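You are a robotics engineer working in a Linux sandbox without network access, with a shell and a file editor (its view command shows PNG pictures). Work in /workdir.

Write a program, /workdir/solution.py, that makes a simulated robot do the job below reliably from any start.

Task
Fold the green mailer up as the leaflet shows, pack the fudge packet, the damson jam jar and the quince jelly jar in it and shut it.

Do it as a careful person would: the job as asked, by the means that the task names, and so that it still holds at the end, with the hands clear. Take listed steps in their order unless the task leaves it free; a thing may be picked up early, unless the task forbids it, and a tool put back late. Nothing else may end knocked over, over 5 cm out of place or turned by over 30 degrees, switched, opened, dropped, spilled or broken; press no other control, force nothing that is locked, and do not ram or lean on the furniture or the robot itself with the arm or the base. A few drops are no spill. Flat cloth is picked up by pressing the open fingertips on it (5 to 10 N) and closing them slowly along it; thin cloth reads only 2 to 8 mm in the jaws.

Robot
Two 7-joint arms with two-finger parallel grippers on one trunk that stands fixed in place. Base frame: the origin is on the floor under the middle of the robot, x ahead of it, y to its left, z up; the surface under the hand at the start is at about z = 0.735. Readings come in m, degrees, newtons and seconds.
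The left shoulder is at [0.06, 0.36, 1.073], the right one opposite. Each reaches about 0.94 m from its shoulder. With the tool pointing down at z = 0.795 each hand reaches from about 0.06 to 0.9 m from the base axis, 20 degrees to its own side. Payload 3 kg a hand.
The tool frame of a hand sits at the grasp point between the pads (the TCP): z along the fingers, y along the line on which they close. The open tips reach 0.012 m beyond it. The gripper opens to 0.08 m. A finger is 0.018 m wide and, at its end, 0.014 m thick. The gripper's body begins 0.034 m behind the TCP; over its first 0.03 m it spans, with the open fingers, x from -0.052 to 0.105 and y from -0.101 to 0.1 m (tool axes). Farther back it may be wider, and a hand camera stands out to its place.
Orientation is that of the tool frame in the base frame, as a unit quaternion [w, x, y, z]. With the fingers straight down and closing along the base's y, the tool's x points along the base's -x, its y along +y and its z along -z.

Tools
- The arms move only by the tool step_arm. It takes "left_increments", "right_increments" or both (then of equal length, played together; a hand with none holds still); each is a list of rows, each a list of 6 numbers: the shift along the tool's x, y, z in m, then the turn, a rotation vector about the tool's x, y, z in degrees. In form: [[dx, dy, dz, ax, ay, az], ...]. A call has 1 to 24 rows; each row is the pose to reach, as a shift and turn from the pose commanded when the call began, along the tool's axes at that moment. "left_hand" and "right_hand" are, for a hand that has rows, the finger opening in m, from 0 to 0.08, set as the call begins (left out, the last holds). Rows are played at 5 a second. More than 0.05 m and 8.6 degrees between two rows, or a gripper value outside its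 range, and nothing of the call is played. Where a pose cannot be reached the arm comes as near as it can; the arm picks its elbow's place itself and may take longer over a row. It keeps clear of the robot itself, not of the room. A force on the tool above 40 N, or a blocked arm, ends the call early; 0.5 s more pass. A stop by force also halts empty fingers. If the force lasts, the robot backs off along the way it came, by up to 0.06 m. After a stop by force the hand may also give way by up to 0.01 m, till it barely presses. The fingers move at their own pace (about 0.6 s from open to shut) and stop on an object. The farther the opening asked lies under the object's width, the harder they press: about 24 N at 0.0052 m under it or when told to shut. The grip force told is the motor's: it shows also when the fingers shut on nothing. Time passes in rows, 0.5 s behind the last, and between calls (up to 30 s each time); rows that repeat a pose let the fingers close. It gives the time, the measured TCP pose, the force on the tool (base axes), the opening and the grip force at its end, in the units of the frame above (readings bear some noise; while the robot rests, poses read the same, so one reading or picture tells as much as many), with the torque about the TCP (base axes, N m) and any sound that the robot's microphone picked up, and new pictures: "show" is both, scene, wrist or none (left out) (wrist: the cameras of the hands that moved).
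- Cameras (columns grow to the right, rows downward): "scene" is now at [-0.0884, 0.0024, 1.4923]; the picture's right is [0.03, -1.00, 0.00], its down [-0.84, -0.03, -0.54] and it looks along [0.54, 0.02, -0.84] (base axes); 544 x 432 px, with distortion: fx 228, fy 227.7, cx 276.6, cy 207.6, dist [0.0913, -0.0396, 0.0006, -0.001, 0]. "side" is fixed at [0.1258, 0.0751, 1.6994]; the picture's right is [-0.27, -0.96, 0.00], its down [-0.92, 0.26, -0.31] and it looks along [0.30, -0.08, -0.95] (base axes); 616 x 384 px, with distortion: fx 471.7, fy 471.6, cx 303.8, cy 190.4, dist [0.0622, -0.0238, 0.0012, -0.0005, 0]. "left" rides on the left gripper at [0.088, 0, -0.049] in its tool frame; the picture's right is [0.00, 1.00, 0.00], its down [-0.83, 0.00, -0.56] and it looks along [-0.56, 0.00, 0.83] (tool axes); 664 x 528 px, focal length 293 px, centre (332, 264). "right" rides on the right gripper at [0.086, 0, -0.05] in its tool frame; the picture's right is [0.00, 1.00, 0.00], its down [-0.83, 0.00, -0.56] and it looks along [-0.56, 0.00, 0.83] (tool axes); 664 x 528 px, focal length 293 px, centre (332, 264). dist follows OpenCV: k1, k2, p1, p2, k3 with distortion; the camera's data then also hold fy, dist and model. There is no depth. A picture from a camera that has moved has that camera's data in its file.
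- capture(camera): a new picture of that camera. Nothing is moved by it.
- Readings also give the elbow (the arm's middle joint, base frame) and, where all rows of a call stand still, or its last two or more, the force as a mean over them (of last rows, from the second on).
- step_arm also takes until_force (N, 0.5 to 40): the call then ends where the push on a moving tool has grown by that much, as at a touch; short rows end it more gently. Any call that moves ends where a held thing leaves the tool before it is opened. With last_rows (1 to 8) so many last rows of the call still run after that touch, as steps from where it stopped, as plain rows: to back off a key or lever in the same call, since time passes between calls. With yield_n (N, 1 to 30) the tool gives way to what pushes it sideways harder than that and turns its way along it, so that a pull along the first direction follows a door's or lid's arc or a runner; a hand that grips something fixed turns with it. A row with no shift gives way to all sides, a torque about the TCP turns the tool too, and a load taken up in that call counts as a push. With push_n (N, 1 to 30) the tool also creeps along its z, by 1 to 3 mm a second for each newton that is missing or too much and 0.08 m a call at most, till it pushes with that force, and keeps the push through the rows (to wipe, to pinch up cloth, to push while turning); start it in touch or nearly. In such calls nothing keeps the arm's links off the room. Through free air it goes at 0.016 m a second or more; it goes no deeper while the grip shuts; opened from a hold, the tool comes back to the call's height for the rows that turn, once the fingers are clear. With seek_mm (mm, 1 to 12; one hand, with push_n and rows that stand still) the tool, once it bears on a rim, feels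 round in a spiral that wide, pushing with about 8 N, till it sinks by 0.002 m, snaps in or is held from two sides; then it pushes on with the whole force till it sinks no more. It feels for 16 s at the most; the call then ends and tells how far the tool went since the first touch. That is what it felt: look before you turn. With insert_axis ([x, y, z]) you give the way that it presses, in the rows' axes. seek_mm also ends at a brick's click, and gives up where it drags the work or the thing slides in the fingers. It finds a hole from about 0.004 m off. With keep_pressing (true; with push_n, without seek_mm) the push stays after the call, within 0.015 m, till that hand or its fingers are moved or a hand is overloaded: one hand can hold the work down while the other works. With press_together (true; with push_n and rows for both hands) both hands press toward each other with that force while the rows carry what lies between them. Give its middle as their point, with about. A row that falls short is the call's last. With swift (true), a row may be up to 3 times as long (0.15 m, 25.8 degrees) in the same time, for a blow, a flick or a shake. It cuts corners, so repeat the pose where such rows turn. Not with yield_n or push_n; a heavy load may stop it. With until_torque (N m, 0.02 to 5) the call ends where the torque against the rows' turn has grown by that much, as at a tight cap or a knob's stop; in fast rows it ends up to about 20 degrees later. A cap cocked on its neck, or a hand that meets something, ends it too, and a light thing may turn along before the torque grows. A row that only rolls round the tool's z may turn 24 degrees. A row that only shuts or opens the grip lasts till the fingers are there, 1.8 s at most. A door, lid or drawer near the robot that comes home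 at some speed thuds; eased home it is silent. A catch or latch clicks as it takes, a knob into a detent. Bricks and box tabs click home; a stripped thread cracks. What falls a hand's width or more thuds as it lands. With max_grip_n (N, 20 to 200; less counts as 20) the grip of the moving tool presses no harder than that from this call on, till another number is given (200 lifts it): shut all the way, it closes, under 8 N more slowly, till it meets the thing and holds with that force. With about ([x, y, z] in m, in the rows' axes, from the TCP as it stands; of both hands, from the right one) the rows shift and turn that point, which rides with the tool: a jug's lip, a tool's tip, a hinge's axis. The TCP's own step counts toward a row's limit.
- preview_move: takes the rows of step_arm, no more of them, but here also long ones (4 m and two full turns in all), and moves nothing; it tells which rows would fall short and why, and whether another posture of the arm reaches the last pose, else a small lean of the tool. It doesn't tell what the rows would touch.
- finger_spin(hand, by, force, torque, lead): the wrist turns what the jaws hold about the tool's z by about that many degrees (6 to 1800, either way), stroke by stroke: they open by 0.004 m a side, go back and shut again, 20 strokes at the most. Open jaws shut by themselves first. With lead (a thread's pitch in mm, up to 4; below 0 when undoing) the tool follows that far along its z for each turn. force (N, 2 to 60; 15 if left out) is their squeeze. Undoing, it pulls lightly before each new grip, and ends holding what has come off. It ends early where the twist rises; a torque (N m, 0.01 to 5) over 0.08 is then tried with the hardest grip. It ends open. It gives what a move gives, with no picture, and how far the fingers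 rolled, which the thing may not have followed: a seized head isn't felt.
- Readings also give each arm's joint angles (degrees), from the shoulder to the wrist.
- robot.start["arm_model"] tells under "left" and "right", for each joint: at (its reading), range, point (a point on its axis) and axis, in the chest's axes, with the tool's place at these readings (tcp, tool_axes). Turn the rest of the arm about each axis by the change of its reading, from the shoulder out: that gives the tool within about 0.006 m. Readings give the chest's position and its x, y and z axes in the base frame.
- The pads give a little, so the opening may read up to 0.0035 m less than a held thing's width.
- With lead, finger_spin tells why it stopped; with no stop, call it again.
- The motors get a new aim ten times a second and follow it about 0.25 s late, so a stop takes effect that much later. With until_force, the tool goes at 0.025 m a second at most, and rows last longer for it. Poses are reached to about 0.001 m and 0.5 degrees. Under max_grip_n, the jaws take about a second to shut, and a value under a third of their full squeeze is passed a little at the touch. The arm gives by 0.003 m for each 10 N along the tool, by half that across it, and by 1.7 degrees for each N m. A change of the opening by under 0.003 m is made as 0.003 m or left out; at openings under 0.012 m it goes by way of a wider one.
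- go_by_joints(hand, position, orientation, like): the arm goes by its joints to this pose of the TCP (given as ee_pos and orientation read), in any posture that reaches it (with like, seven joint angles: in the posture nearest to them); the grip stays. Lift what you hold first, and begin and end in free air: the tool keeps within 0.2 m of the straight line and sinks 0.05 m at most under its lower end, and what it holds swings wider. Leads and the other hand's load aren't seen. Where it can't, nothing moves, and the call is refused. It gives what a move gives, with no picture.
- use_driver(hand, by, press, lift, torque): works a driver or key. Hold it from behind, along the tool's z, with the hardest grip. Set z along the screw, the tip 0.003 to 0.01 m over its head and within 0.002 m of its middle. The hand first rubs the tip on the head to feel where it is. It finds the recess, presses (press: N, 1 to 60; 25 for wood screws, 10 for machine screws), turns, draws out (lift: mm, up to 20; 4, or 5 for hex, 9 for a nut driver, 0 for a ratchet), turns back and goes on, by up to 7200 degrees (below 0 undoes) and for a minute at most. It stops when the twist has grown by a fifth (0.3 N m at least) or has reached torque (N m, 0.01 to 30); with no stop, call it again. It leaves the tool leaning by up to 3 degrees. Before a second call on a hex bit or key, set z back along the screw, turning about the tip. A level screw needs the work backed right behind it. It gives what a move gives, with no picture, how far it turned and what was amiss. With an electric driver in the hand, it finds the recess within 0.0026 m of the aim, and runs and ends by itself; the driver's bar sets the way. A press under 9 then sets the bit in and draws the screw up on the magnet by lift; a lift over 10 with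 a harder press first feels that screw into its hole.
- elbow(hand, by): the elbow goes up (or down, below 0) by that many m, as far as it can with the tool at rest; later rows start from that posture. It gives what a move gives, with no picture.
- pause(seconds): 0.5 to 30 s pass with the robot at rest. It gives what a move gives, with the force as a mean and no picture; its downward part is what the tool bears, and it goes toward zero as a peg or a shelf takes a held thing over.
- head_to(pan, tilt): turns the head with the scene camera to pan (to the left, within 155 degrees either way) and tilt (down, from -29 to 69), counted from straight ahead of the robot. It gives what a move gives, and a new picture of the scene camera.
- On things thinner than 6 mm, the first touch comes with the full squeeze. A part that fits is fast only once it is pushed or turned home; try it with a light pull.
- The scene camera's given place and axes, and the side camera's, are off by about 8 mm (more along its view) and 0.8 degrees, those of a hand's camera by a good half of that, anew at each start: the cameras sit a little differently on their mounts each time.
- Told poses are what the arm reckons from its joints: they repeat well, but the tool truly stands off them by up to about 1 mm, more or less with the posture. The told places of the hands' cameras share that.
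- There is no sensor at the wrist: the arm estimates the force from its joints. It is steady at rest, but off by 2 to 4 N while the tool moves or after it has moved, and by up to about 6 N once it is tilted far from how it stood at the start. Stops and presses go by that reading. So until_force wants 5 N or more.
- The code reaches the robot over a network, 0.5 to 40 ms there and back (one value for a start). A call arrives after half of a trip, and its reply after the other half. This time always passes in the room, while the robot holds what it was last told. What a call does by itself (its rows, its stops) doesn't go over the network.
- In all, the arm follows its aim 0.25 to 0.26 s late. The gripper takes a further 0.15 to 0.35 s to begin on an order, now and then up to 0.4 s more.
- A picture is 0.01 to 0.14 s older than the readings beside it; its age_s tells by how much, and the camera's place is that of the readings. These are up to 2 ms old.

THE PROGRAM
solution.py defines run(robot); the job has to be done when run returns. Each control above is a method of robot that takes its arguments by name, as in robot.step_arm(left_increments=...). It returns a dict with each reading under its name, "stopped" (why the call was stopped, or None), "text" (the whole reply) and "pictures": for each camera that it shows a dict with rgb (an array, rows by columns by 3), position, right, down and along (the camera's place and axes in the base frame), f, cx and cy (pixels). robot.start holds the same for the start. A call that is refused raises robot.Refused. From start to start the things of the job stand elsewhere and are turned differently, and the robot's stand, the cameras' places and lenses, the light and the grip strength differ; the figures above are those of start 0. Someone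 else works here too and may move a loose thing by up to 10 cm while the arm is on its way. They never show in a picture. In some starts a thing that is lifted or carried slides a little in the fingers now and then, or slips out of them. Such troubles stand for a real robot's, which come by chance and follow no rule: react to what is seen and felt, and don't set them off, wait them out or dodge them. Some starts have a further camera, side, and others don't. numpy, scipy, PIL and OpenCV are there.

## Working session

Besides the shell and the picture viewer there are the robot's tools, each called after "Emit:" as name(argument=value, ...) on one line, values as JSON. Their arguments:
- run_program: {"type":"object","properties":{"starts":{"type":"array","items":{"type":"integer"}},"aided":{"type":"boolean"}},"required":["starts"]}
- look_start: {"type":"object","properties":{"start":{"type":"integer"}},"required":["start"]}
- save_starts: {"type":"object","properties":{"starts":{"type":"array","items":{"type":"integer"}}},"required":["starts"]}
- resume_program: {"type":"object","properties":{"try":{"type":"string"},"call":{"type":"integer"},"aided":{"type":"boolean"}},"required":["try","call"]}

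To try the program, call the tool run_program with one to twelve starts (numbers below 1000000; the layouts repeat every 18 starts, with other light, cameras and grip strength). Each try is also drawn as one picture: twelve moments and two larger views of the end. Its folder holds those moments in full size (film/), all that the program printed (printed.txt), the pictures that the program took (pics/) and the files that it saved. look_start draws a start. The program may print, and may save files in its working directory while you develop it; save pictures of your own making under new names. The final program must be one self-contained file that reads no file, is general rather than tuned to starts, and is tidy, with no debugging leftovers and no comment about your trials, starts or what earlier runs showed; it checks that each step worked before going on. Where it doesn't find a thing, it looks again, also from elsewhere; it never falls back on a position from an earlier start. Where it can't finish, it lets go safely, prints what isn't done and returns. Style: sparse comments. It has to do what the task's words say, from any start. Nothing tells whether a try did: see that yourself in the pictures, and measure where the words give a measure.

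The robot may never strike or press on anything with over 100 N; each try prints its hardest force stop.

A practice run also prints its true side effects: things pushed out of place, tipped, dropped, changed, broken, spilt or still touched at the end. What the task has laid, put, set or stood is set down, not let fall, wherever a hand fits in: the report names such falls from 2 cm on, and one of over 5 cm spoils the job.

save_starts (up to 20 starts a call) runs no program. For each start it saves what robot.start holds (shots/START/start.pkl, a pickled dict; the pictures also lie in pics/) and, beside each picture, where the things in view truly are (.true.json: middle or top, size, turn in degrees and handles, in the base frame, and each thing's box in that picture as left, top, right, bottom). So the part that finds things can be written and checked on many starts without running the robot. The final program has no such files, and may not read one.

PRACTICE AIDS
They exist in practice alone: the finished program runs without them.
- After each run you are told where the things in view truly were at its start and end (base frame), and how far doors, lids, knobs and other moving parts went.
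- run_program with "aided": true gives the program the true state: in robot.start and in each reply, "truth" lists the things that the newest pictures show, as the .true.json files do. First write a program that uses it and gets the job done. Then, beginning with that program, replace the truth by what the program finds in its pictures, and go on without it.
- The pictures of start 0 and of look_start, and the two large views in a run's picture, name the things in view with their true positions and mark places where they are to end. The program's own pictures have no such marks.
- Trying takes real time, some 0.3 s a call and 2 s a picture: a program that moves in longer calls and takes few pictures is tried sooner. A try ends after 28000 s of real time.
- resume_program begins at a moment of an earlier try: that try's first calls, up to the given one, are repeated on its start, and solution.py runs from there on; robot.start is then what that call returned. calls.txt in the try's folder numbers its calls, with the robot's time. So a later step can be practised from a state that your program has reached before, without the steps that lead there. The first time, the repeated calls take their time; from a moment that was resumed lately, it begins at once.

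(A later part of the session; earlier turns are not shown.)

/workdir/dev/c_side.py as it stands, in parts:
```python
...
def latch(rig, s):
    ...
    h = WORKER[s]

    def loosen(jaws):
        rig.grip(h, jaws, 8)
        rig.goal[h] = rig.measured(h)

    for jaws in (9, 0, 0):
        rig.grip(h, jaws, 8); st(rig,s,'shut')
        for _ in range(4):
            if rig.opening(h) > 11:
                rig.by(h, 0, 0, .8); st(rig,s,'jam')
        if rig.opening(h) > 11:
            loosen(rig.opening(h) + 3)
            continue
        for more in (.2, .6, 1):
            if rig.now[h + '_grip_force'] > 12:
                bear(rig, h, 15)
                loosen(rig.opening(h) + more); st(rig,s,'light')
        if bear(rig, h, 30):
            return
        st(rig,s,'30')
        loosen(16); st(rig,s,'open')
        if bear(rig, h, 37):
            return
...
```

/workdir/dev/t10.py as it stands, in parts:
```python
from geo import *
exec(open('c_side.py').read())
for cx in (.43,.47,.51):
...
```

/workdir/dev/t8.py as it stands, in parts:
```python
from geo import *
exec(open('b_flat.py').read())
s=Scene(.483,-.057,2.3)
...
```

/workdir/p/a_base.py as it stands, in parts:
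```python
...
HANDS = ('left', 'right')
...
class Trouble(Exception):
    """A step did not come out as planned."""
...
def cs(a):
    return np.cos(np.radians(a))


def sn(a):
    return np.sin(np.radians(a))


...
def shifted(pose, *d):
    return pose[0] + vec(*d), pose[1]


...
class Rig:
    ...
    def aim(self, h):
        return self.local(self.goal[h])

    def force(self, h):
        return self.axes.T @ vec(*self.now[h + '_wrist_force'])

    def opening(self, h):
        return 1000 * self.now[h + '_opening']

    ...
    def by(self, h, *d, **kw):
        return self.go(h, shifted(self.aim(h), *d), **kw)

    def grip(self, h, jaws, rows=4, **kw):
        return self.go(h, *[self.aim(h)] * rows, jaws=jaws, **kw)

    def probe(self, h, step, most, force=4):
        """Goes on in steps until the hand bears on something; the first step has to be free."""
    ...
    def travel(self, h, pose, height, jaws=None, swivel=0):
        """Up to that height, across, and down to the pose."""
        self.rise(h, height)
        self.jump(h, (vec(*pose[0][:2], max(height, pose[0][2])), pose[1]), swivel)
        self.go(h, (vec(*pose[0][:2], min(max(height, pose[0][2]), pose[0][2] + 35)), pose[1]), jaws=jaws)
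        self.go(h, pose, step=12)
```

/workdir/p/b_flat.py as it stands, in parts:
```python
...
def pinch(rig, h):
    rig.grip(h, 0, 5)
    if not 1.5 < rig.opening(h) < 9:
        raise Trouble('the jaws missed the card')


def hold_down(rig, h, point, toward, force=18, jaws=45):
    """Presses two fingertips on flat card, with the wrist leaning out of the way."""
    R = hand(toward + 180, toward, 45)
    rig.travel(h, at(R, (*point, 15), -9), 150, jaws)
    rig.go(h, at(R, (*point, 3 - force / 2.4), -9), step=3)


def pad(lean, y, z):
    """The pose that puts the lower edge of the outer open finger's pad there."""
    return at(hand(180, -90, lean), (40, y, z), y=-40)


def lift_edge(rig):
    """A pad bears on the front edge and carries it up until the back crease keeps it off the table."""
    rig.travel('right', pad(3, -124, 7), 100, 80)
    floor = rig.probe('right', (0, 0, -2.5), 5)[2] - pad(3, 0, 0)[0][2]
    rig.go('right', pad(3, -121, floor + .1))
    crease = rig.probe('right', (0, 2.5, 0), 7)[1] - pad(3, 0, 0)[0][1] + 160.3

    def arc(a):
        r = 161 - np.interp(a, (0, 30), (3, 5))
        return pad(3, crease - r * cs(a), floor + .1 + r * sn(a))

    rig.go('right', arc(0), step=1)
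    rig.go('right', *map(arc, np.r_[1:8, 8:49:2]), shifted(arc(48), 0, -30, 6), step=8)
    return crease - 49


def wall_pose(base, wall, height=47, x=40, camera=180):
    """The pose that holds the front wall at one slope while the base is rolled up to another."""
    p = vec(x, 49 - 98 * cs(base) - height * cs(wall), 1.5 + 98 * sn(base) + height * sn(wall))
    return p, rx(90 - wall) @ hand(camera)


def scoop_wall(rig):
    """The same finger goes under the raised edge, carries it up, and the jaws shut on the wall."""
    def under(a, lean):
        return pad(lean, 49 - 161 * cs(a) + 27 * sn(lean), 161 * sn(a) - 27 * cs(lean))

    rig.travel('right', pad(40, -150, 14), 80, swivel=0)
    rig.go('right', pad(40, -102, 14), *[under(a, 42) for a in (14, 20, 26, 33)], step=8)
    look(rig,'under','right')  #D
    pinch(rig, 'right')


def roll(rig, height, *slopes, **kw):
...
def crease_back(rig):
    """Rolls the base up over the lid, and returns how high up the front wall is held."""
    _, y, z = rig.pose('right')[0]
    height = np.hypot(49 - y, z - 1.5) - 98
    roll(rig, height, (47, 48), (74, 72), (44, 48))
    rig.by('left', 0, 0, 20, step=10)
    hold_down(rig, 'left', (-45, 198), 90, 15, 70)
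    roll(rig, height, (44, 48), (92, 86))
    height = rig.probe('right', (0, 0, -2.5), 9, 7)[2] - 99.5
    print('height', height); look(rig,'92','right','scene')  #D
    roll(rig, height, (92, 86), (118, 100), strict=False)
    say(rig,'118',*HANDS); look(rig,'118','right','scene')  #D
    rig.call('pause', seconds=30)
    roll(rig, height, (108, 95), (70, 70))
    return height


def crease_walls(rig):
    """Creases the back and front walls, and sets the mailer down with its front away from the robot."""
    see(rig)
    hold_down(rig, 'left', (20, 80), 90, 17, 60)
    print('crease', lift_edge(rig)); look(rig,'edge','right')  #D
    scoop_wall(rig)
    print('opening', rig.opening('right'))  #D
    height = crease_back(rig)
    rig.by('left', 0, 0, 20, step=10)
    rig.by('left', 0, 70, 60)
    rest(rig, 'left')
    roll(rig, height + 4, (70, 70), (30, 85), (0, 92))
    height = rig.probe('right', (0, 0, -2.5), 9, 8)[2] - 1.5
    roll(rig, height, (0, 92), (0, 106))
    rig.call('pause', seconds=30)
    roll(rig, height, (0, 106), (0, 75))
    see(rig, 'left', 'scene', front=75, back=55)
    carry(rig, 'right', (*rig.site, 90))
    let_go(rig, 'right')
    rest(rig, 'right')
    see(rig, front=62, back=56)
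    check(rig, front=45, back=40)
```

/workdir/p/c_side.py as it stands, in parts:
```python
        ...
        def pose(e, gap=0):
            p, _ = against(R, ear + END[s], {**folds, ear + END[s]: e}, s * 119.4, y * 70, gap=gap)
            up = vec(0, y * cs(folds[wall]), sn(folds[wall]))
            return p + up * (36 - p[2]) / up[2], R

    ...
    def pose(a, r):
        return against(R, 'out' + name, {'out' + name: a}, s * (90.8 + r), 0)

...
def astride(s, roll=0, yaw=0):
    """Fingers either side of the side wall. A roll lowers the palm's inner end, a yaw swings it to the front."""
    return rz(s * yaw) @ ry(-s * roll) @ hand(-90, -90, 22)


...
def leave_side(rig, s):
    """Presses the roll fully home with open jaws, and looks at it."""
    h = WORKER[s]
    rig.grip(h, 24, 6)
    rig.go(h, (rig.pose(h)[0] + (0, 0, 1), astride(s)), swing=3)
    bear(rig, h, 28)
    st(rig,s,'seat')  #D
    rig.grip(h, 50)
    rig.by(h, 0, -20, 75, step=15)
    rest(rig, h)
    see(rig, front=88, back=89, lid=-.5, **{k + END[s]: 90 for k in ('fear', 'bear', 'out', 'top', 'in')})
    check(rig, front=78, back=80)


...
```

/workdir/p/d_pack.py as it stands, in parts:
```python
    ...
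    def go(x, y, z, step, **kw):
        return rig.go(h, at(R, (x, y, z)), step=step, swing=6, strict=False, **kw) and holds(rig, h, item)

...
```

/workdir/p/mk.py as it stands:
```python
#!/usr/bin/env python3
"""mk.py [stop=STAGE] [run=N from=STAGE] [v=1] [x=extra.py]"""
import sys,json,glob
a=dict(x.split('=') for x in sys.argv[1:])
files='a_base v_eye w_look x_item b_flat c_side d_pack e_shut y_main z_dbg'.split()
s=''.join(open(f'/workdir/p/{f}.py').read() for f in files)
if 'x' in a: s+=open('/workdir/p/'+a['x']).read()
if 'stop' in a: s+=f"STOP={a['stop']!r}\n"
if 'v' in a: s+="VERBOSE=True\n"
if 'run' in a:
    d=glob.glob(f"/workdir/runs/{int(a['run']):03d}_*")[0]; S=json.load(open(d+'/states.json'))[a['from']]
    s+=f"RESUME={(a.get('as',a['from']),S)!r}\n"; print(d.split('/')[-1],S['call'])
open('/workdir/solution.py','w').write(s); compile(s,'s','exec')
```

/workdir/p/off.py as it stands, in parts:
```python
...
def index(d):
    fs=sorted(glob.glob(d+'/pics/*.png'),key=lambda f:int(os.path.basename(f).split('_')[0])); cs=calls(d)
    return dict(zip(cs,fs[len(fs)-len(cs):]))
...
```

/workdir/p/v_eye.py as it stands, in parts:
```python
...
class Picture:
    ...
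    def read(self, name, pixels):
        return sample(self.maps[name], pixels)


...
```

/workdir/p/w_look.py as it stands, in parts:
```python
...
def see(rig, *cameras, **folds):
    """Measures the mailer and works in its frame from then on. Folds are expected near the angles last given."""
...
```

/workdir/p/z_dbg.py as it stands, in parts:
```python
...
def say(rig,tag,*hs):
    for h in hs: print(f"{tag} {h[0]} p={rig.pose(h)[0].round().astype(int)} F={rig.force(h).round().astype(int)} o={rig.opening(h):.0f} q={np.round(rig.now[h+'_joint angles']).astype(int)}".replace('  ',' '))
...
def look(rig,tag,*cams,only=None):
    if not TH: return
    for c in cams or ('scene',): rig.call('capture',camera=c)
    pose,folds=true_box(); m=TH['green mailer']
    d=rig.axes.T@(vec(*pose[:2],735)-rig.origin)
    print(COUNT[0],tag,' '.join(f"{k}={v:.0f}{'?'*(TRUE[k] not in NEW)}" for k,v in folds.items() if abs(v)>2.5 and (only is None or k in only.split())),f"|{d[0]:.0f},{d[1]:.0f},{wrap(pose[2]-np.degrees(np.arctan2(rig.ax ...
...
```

```bash
cd /workdir/p; python3 - <<'E'
s=open('mk.py').read()
s=s.replace("""glob.glob(f"/workdir/runs/{int(a['run']):03d}_*")[0]""","""glob.glob(f"/workdir/runs/{int(a['run']):03d}_"+('start'+a['s'] if 's' in a else '*'))[0]""")
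open('mk.py','w').write(s)
E
cat > x1.py <<'E'
def xp(rig):
    see(rig)
    hold_down(rig, 'left', (20, 80), 90, 17, 60)
    say(rig,'held','left')
    def P(t): print(t,(rig.pose('right')[0]-pad(3,0,0)[0]).round(1),(rig.aim('right')[0]-pad(3,0,0)[0]).round(1),rig.force('right').round(1))
    rig.travel('right', pad(3, -124, 7), 100, 80); P('above')
    floor = rig.probe('right', (0, 0, -2.5), 5)[2] - pad(3, 0, 0)[0][2]; P('floor')
    rig.go('right', pad(3, -121, floor + .1)); P('ready')
    crease = rig.probe('right', (0, 2.5, 0), 7)[1] - pad(3, 0, 0)[0][1] + 160.3; P('touch')
    def arc(a):
        r = 161 - np.interp(a, (0, 30), (3, 5))
        return pad(3, crease - r * cs(a), floor + .1 + r * sn(a))
    rig.go('right', arc(0), step=1); P('arc0'); look(rig,'a0','right','scene')
    for a in (.5,1,2,3,5,8):
        rig.go('right', arc(a), step=1); P(f'arc{a}'); look(rig,'a','right','scene',only='back front')
STAGES=(xp,)
E
./mk.py run=143 s=1 from=crease_walls as=xp x=x1.py; for s in 0 1 2 3 5; do grep -h -A4 crease_walls ../runs/143_start$s/printed.txt 2>/dev/null| cut -c1-150; done
```

```text
143_start1 98
@ 98 crease_walls t=165
101 see 0.95 at 430,-28,-1 err 0.2,-0.7,-0.2  
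crease 0.759546738534226
121 edge  |0,1,0.1 
126 under  |0,1,0.2 
FAILED 127 Trouble('the jaws missed the card') ['crease_walls:820', 'scoop_wall:788', 'pinch:743']
@ 110 crease_walls t=184
113 see 0.97 at 478,-29,-3 err -0.7,-1.0,0.2  
crease 0.4183577825813245
134 edge  |1,1,-0.1 
139 under  |1,1,-0.1 
FAILED 140 Trouble('the jaws missed the card') ['crease_walls:820', 'scoop_wall:788', 'pinch:743']
@ 124 crease_walls t=204
127 see 0.95 at 480,-30,-2 err -0.1,0.2,-0.3  
crease -0.07264128904168388
148 edge back=9 |1,1,0.5 t9
153 under back=31 outR=3 |1,12,0.1 t32
@ 107 crease_walls t=174
110 see 0.89 at 456,-30,2 err -1.0,0.3,-0.0  
crease -0.6496559716472348
131 edge  |1,-0,0.1 t1
136 under  |1,-0,0.1 t1
FAILED 137 Trouble('the jaws missed the card') ['crease_walls:820', 'scoop_wall:788', 'pinch:743']
```

Emit:
resume_program(try="143_start1", call=98, aided=true)

```text
start 1: the program ran to its end; ended at 195 s after 41 calls; force stops 0; side effects: treat box front is still touched; treat box back is still touched; picture: runs/144_start1/film.png
truly, at the start (base frame, m): green mailer middle [0.423, 0.028, 0.736], turned -27.0 degrees; fudge packet middle [0.382, -0.292, 0.744], turned 75.0 degrees; green mailer inside top [0.425, 0.032, 0.738], turned -27.0 degrees; damson jam jar middle [0.384, 0.289, 0.755], turned 81.0 degrees; quince jelly jar middle [0.621, 0.231, 0.755], turned 76.0 degrees; green mailer tuck flap middle [0.529, 0.238, 0.737], turned to -0.0 degrees (shut 90.0, open 0.0); green mailer lid middle [0.495, 0.17, 0.737], turned to 0.0 degrees (shut 90.0, open 0.0); green mailer right lid wing middle [0.586, 0.124, 0.737], turned to 0.0 degrees (shut 90.0, open 0.0); green mailer right inner wall middle [0.594, -0.058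, 0.736], turned to -0.0 degrees (shut 90.0, open 0.0); leaflet middle [0.771, 0.111, 0.868], turned -94.0 degrees; green mailer left lid wing middle [0.404, 0.216, 0.737], turned to -0.0 degrees (shut 90.0, open 0.0); green mailer right wall top middle [0.564, -0.043, 0.736], turned to -0.0 degrees (shut 90.0, open 0.0); green mailer right front ear middle [0.485, -0.091, 0.736], turned to -0.0 degrees (shut 90.0, open 0.0); green mailer right outer wall middle [0.533, -0.027, 0.736], turned to -0.0 degrees (shut 90.0, open 0.0); green mailer back wall middle [0.46, 0.1, 0.737], turned to -0.0 degrees (shut 90.0, open 0.0); green mailer right back ear middle [0.556, 0.05, 0.736], turned to -0.0 degrees (shut 90.0, open 0.0)
truly, at the end (base frame, m): green mailer middle [0.431, -0.028, 0.742], turned -1.0 degrees; fudge packet middle [0.46, -0.4, 0.744], turned 0.0 degrees; green mailer inside top [0.431, -0.024, 0.743], turned -1.0 degrees; damson jam jar middle [0.459, 0.48, 0.755], turned 81.0 degrees; quince jelly jar middle [0.58, 0.48, 0.755], turned 76.0 degrees; green mailer back wall middle [0.432, 0.053, 0.736], turned to 6.3 degrees (shut 90.0, open 0.0); green mailer front wall middle [0.429, -0.107, 0.752], turned to 2.9 degrees (shut 90.0, open 0.0); green mailer right front ear middle [0.538, -0.108, 0.752], turned to 0.0 degrees (shut 90.0, open 0.0); green mailer lid middle [0.433, 0.131, 0.736], turned to 0.0 degrees (shut 90.0, open 0.0); green mailer right back ear middle [0.54, 0.049, 0.737], turned to 0.1 degrees (shut 90.0, open 0.0); green mailer right outer wall middle [0.553, -0.029, 0.742], turned to 1.1 degrees (shut 90.0, open 0.0); green mailer right lid wing middle [0.535, 0.129, 0.737], turned to 0.1 degrees (shut 90.0, open 0.0);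 green mailer left back ear middle [0.323, 0.052, 0.737], turned to 0.1 degrees (shut 90.0, open 0.0); green mailer right wall top middle [0.588, -0.03, 0.743], turned to -0.0 degrees (shut 90.0, open 0.0); green mailer left lid wing middle [0.33, 0.132, 0.737], turned to 0.1 degrees (shut 90.0, open 0.0); green mailer left front ear middle [0.321, -0.104, 0.752], turned to 0.0 degrees (shut 90.0, open 0.0)
truly, parts that move: green mailer tuck flap turns from 90 (shut) to 0 (open) degrees: -0 at the start, -0 to 0.3 on the way, 0.3 at the end; green mailer lid turns from 90 (shut) to 0 (open) degrees: 0 at the start, 0 to 0 on the way, 0 at the end; green mailer right lid wing turns from 90 (shut) to 0 (open) degrees: 0 at the start, 0 to 0.1 on the way, 0.1 at the end; green mailer right inner wall turns from 90 (shut) to 0 (open) degrees: -0 at the start, -0 to -0 on the way, 0 at the end; green mailer left lid wing turns from 90 (shut) to 0 (open) degrees: -0 at the start, -0 to 0.1 on the way, 0.1 at the end; green mailer right wall top turns from 90 (shut) to 0 (open) degrees: -0 at the start, -0 to -0 on the way, -0 at the end; green mailer right front ear turns from 90 (shut) to 0 (open) degrees: -0 at the start, -0 to -0 on the way, 0 at the end; green mailer right outer wall turns from 90 (shut) to 0 (open) degrees: -0 at the start, -0 to 1.1 on the way, 1.1 at the end
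@ 98 xp t=165
101 see 0.95 at 430,-28,-1 err 0.3,-0.7,-0.2  
held l p=[19 82 18] F=[-3 2 16] o=60 q=[ 29 31  2 133 103 38 22]
above [  -0.3 -124.2    7.2] [  -0. -124.    7.] [-0.2  0.3 -0.5]
floor [-3.00e-01 -1.24e+02  1.00e-01] [  -0. -124.   -3.] [-1.9  1.6  9.1]
ready [  -0.6 -121.     0.8] [   0.  -121.     0.2] [-0.3  2.3  0.6]
touch [  -0.4 -110.7    0.4] [  -0.  -108.5    0.2] [ 0.2 -5.3  3.8]
arc0 [  -0.4 -110.7    0.4] [   0.  -108.4    0.2] [-0.  -5.1  3.7]
121 a0  |-0,1,0.2 
arc0.5 [  -0.5 -110.7    0.9] [  -0.  -108.3    1.6] [ 1.6 -4.  -0.2]
124 a  |-0,1,0.2 
arc1 [  -0.2 -110.5    2.2] [   0.  -108.3    3. ] [-0.2 -4.5 -0.5]
127 a  |-0,1,0.2 t1
arc2 [  -0.2 -110.5    4.7] [  -0.  -108.1    5.7] [-0.1 -5.4 -0.8]
130 a  |-0,1,0.1 t1
arc3 [  -0.3 -110.2    8. ] [   0.  -108.     8.5] [ 1.  -5.5 -0.8]
133 a  |-0,1,0.1 t2
arc5 [  -0.2 -109.6   13. ] [  -0.  -107.4   14. ] [ 1.5 -8.3 -1.4]
136 a back=4 |-0,1,0.2 t4
arc8 [-1.000e-01 -1.087e+02  2.140e+01] [   0.  -106.3   22.1] [ 1.1 -8.1 -0.1]
139 a front=3 back=6 |-0,2,0.2 t6
DONE
@ 139 end t=195
```

```bash
cd /workdir/p; python3 - <<'E'
s=open('x1.py').read()
s=s.replace("""    for a in (.5,1,2,3,5,8):
        rig.go('right', arc(a), step=1); P(f'arc{a}')""","""    for A in (np.r_[1:8],np.r_[8:17:2],np.r_[18:25:2],np.r_[26:33:2],np.r_[34:41:2],np.r_[42:49:2]):
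        rig.go('right', *map(arc,A), step=8); P(f'arc{A[-1]}')""")
open('x1.py','w').write(s)
E
./mk.py run=143 s=1 from=crease_walls as=xp x=x1.py
```

```text
143_start1 98
```

Emit:
resume_program(try="143_start1", call=98, aided=true)

```text
start 1: the program ran to its end; ended at 195 s after 41 calls; force stops 0; side effects: treat box back is still touched; picture: runs/145_start1/film.png
truly, at the start (base frame, m): green mailer middle [0.423, 0.028, 0.736], turned -27.0 degrees; fudge packet middle [0.382, -0.292, 0.744], turned 75.0 degrees; green mailer inside top [0.425, 0.032, 0.738], turned -27.0 degrees; damson jam jar middle [0.384, 0.289, 0.755], turned 81.0 degrees; quince jelly jar middle [0.621, 0.231, 0.755], turned 76.0 degrees; green mailer tuck flap middle [0.529, 0.238, 0.737], turned to -0.0 degrees (shut 90.0, open 0.0); green mailer lid middle [0.495, 0.17, 0.737], turned to 0.0 degrees (shut 90.0, open 0.0); green mailer right lid wing middle [0.586, 0.124, 0.737], turned to 0.0 degrees (shut 90.0, open 0.0); green mailer right inner wall middle [0.594, -0.058, 0.736], turned to -0.0 degrees (shut 90.0, open 0.0); leaflet middle [0.771, 0.111, 0.868], turned -94.0 degrees; green mailer left lid wing middle [0.404, 0.216, 0.737], turned to -0.0 degrees (shut 90.0, open 0.0); green mailer right wall top middle [0.564, -0.043, 0.736], turned to -0.0 degrees (shut 90.0, open 0.0); green mailer right front ear middle [0.485, -0.091, 0.736], turned to -0.0 degrees (shut 90.0, open 0.0); green mailer right outer wall middle [0.533, -0.027, 0.736], turned to -0.0 degrees (shut 90.0, open 0.0); green mailer back wall middle [0.46, 0.1, 0.737], turned to -0.0 degrees (shut 90.0, open 0.0); green mailer right back ear middle [0.556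, 0.05, 0.736], turned to -0.0 degrees (shut 90.0, open 0.0)
truly, at the end (base frame, m): green mailer middle [0.431, -0.029, 0.738], turned -1.0 degrees; fudge packet middle [0.46, -0.4, 0.744], turned 0.0 degrees; green mailer inside top [0.431, -0.025, 0.739], turned -1.0 degrees; damson jam jar middle [0.459, 0.48, 0.755], turned 81.0 degrees; quince jelly jar middle [0.58, 0.48, 0.755], turned 76.0 degrees; green mailer back wall middle [0.432, 0.052, 0.736], turned to 1.5 degrees (shut 90.0, open 0.0); green mailer lid middle [0.433, 0.131, 0.737], turned to 0.2 degrees (shut 90.0, open 0.0); green mailer right back ear middle [0.541, 0.049, 0.737], turned to 0.1 degrees (shut 90.0, open 0.0); green mailer right lid wing middle [0.536, 0.129, 0.737], turned to 0.1 degrees (shut 90.0, open 0.0); green mailer left back ear middle [0.323, 0.052, 0.737], turned to 0.1 degrees (shut 90.0, open 0.0); green mailer right outer wall middle [0.553, -0.031, 0.738], turned to 0.2 degrees (shut 90.0, open 0.0); green mailer left lid wing middle [0.331, 0.132, 0.737], turned to 0.1 degrees (shut 90.0, open 0.0); green mailer front wall middle [0.43, -0.109, 0.74], turned to -0.3 degrees (shut 90.0, open 0.0); green mailer tuck flap middle [0.434, 0.206, 0.737], turned to 0.3 degrees (shut 90.0, open 0.0); green mailer right front ear middle [0.539, -0.109, 0.74], turned to 0.0 degrees (shut 90.0, open 0.0); green mailer right wall top middle [0.588, -0.031, 0.738], turned to -0.0 degrees (shut 90.0, open 0.0)
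truly, parts that move: green mailer tuck flap turns from 90 (shut) to 0 (open) degrees: -0 at the start, -0 to 0.3 on the way, 0.3 at the end; green mailer lid turns from 90 (shut) to 0 (open) degrees: 0 at the start, 0 to 0.2 on the way, 0.2 at the end; green mailer right lid wing turns from 90 (shut) to 0 (open) degrees: 0 at the start, 0 to 0.1 on the way, 0.1 at the end; green mailer right inner wall turns from 90 (shut) to 0 (open) degrees: -0 at the start, -0 to -0 on the way, -0 at the end; green mailer left lid wing turns from 90 (shut) to 0 (open) degrees: -0 at the start, -0 to 0.1 on the way, 0.1 at the end; green mailer right wall top turns from 90 (shut) to 0 (open) degrees: -0 at the start, -0 to -0 on the way, -0 at the end; green mailer right front ear turns from 90 (shut) to 0 (open) degrees: -0 at the start, -0 to -0 on the way, 0 at the end; green mailer right outer wall turns from 90 (shut) to 0 (open) degrees: -0 at the start, -0 to 2.1 on the way, 0.2 at the end
@ 98 xp t=165
101 see 0.95 at 430,-28,-1 err 0.4,-0.6,-0.2  
held l p=[21 82 18] F=[-5 3 19] o=60 q=[ 28 31  3 132 102 38 22]
above [   0.  -124.7    6.5] [   0. -124.    7.] [-0.3  1.8 -0.2]
floor [   0.3 -124.5    0.4] [   0. -124.   -3.] [-2.   0.3  8.3]
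ready [-1.000e-01 -1.213e+02  8.000e-01] [   0.  -121.     0.5] [-0.4  0.4  2.3]
touch [   0.4 -111.1    0.9] [  -0.  -108.5    0.5] [-0.  -3.9  0.5]
arc0 [   0.4 -111.     0.9] [  -0.  -108.8    0.5] [-0.2 -3.8  0.8]
121 a0  |-0,0,0.1 
arc7 [   0.5 -109.6   19.7] [   0.  -107.1   19.7] [-1.2 -3.6 -0.6]
124 a back=6 |-0,1,0.1 t6
arc16 [   0.7 -104.5   43.7] [   0.  -101.6   43.8] [-0.8 -5.6 -0.4]
127 a front=6 back=13 |0,3,0.1 t13
arc24 [  0.6 -97.3  64.4] [  0.  -93.7  64.1] [-0.9 -6.5  2.3]
130 a front=9 back=20 |0,6,0.1 t20
arc32 [ -0.3 -83.8  84. ] [ -0.  -83.1  83.2] [-0.9 -0.1 -0.8]
133 a  |0,0,0.2 t1
arc40 [ 1.000e-01 -7.060e+01  1.012e+02] [  0.  -70.3 100.8] [ 0.2  1.1 -0.7]
136 a  |0,0,0.2 t1
arc48 [  0.  -56.  117.1] [ -0.  -55.2 116.5] [-0.3  0.4 -0.1]
139 a  |0,0,0.2 t1
DONE
@ 139 end t=195
```

```bash
cd /workdir/p; python3 - <<'E'
s=open('b_flat.py').read()
a=s.index("def lift_edge"); b=s.index("def wall_pose")
s=s[:a]+'''def lift_edge(rig):
    """A pad bears on the front edge and carries it up. The crease keeps a little of that, so the next stroke bites lower."""
    rig.travel('right', pad(3, -124, 7), 100, 80)
    floor = rig.probe('right', (0, 0, -2.5), 5)[2] - pad(3, 0, 0)[0][2]
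    ready = pad(3, -121, floor)
    rig.go('right', ready)
    crease = rig.probe('right', (0, 2.5, 0), 7)[1] - pad(3, 0, 0)[0][1] + 160.3

    def arc(a, more=0):
        r = 161 - np.interp(a, (0, 30), (3, 5)) - more
        return pad(3, crease - r * cs(a), floor + r * sn(a))

    for top, more in (30, 0), (48, 1):
        rig.go('right', arc(0), step=2)
        rig.go('right', *[arc(a, more) for a in np.r_[1:8, 8:top + 1:2]], step=8)
        look(rig,'top','right','scene',only='front back')  #D
        rig.go('right', *[arc(a, -8) for a in np.linspace(top, 2, 6)], ready, step=15)
        look(rig,'down','right','scene',only='front back')  #D


'''+s[b:]
open('b_flat.py','w').write(s)
E
cat > x1.py <<'E'
def xp(rig):
    see(rig)
    hold_down(rig, 'left', (20, 80), 90, 17, 60)
    lift_edge(rig)
    scoop_wall(rig)
    print('opening', rig.opening('right'))
STAGES=(xp,)
E
./mk.py run=143 s=1 from=crease_walls as=xp x=x1.py
```

```text
143_start1 98
```

Emit:
resume_program(try="143_start1", call=98, aided=true)

```text
start 1: the program ran to its end; ended at 219 s after 43 calls; force stops 0; side effects: treat box front is still touched; treat box back is still touched; picture: runs/146_start1/film.png
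truly, at the start (base frame, m): green mailer middle [0.423, 0.028, 0.736], turned -27.0 degrees; fudge packet middle [0.382, -0.292, 0.744], turned 75.0 degrees; green mailer inside top [0.425, 0.032, 0.738], turned -27.0 degrees; damson jam jar middle [0.384, 0.289, 0.755], turned 81.0 degrees; quince jelly jar middle [0.621, 0.231, 0.755], turned 76.0 degrees; green mailer tuck flap middle [0.529, 0.238, 0.737], turned to -0.0 degrees (shut 90.0, open 0.0); green mailer lid middle [0.495, 0.17, 0.737], turned to 0.0 degrees (shut 90.0, open 0.0); green mailer right lid wing middle [0.586, 0.124, 0.737], turned to 0.0 degrees (shut 90.0, open 0.0); green mailer right inner wall middle [0.594, -0.058, 0.736], turned to -0.0 degrees (shut 90.0, open 0.0); leaflet middle [0.771, 0.111, 0.868], turned -94.0 degrees; green mailer left lid wing middle [0.404, 0.216, 0.737], turned to -0.0 degrees (shut 90.0, open 0.0); green mailer right wall top middle [0.564, -0.043, 0.736], turned to -0.0 degrees (shut 90.0, open 0.0); green mailer right front ear middle [0.485, -0.091, 0.736], turned to -0.0 degrees (shut 90.0, open 0.0); green mailer right outer wall middle [0.533, -0.027, 0.736], turned to -0.0 degrees (shut 90.0, open 0.0); green mailer back wall middle [0.46, 0.1, 0.737], turned to -0.0 degrees (shut 90.0, open 0.0); green mailer right back ear middle [0.556, 0.05, 0.736], turned to -0.0 degrees (shut 90.0, open 0.0)
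truly, at the end (base frame, m): green mailer middle [0.432, -0.014, 0.772], turned -1.0 degrees; fudge packet middle [0.46, -0.4, 0.744], turned 0.0 degrees; green mailer inside top [0.432, -0.01, 0.77], turned -1.0 degrees; damson jam jar middle [0.459, 0.48, 0.755], turned 81.0 degrees; quince jelly jar middle [0.58, 0.48, 0.755], turned 76.0 degrees; green mailer back wall middle [0.432, 0.052, 0.737], turned to 45.7 degrees (shut 90.0, open 0.0); green mailer front wall middle [0.431, -0.069, 0.83], turned to 2.0 degrees (shut 90.0, open 0.0); green mailer right front ear middle [0.54, -0.069, 0.83], turned to 0.0 degrees (shut 90.0, open 0.0); green mailer lid middle [0.433, 0.131, 0.737], turned to 0.3 degrees (shut 90.0, open 0.0); green mailer right back ear middle [0.541, 0.049, 0.737], turned to 0.1 degrees (shut 90.0, open 0.0); green mailer right lid wing middle [0.536, 0.129, 0.737], turned to 0.1 degrees (shut 90.0, open 0.0); green mailer right outer wall middle [0.554, -0.014, 0.773], turned to 2.6 degrees (shut 90.0, open 0.0); green mailer left back ear middle [0.323, 0.052, 0.737], turned to 0.1 degrees (shut 90.0, open 0.0); green mailer left lid wing middle [0.331, 0.132, 0.737], turned to 0.1 degrees (shut 90.0, open 0.0); green mailer left front ear middle [0.322, -0.066, 0.83], turned to 0.0 degrees (shut 90.0, open 0.0); green mailer right wall top middle [0.589, -0.013, 0.774], turned to -0.0 degrees (shut 90.0, open 0.0)
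truly, parts that move: green mailer tuck flap turns from 90 (shut) to 0 (open) degrees: -0 at the start, -0 to 0.3 on the way, 0.3 at the end; green mailer lid turns from 90 (shut) to 0 (open) degrees: 0 at the start, 0 to 0.3 on the way, 0.3 at the end; green mailer right lid wing turns from 90 (shut) to 0 (open) degrees: 0 at the start, 0 to 0.1 on the way, 0.1 at the end; green mailer right inner wall turns from 90 (shut) to 0 (open) degrees: -0 at the start, -0 to -0 on the way, -0 at the end; green mailer left lid wing turns from 90 (shut) to 0 (open) degrees: -0 at the start, -0 to 0.1 on the way, 0.1 at the end; green mailer right wall top turns from 90 (shut) to 0 (open) degrees: -0 at the start, -0 to -0 on the way, -0 at the end; green mailer right front ear turns from 90 (shut) to 0 (open) degrees: -0 at the start, -0 to -0 on the way, 0 at the end; green mailer right outer wall turns from 90 (shut) to 0 (open) degrees: -0 at the start, -0 to 2.9 on the way, 2.6 at the end
@ 98 xp t=165
101 see 0.95 at 430,-28,-1 err 0.4,-0.6,-0.2  
123 top front=10 back=25 |-0,10,-0.0 t25
126 down  |0,1,0.3 t1
131 top front=9 back=46 |0,25,0.3 t46
134 down  |0,1,0.3 t1
140 under back=31 outR=3 |0,13,-0.0 t31
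opening 2.8
DONE
@ 141 end t=219
```

```bash
cd /workdir/p; python3 - <<'E'
s=open('b_flat.py').read()
a=s.index("    for top, more in"); b=s.index("def wall_pose")
s=s[:a]+'''    rig.go('right', arc(0), step=2)
    rig.go('right', *map(arc, np.r_[1:8, 8:31:2]), step=8)
    rig.go('right', *[arc(a, -8) for a in np.linspace(30, 2, 5)], arc(0, -8), step=15)
    rig.go('right', arc(0), step=2)
    rig.go('right', *[arc(a, 1) for a in np.r_[1:8, 8:49:2]], shifted(arc(48), 0, -30, 6), step=8)


'''+s[b:]
s=s.replace("""    ready = pad(3, -121, floor)
    rig.go('right', ready)
""","""    rig.go('right', pad(3, -121, floor))
""")
s=s.replace("""    look(rig,'under','right')  #D
    pinch(rig, 'right')
""","""    look(rig,'under','right')  #D
    rig.grip('right', 0, 5)
    return 1.5 < rig.opening('right') < 9
""")
s=s.replace("""    print('crease', lift_edge(rig)); look(rig,'edge','right')  #D
    scoop_wall(rig)
    print('opening', rig.opening('right'))  #D
""","""    for _ in range(4):
        lift_edge(rig)
        if scoop_wall(rig):
            break
        rig.grip('right', 80)
    else:
        raise Trouble('the front edge could not be raised')
""")
s=s.replace("""    print('height', height); look(rig,'92','right','scene')  #D
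""","")
s=s.replace("""    say(rig,'118',*HANDS); look(rig,'118','right','scene')  #D
""","")
open('b_flat.py','w').write(s)
s=open('c_side.py').read()
s=s.replace("""    rig.grip(h, 24, 6)
    rig.go(h, (rig.pose(h)[0] + (0, 0, 1), astride(s)), swing=3)""","""    rig.go(h, *[rig.pose(h)] * 6, jaws=24, strict=False)
    rig.go(h, (rig.pose(h)[0] + (0, 0, 1), astride(s)), swing=3, strict=False)""")
s=s.replace("""    rig.grip(h, 50)
    rig.by(h, 0, -20, 75""","""    rig.grip(h, 50, strict=False)
    rig.by(h, 0, -20, 75""")
open('c_side.py','w').write(s)
E
./mk.py
```

```text
(no output)
```

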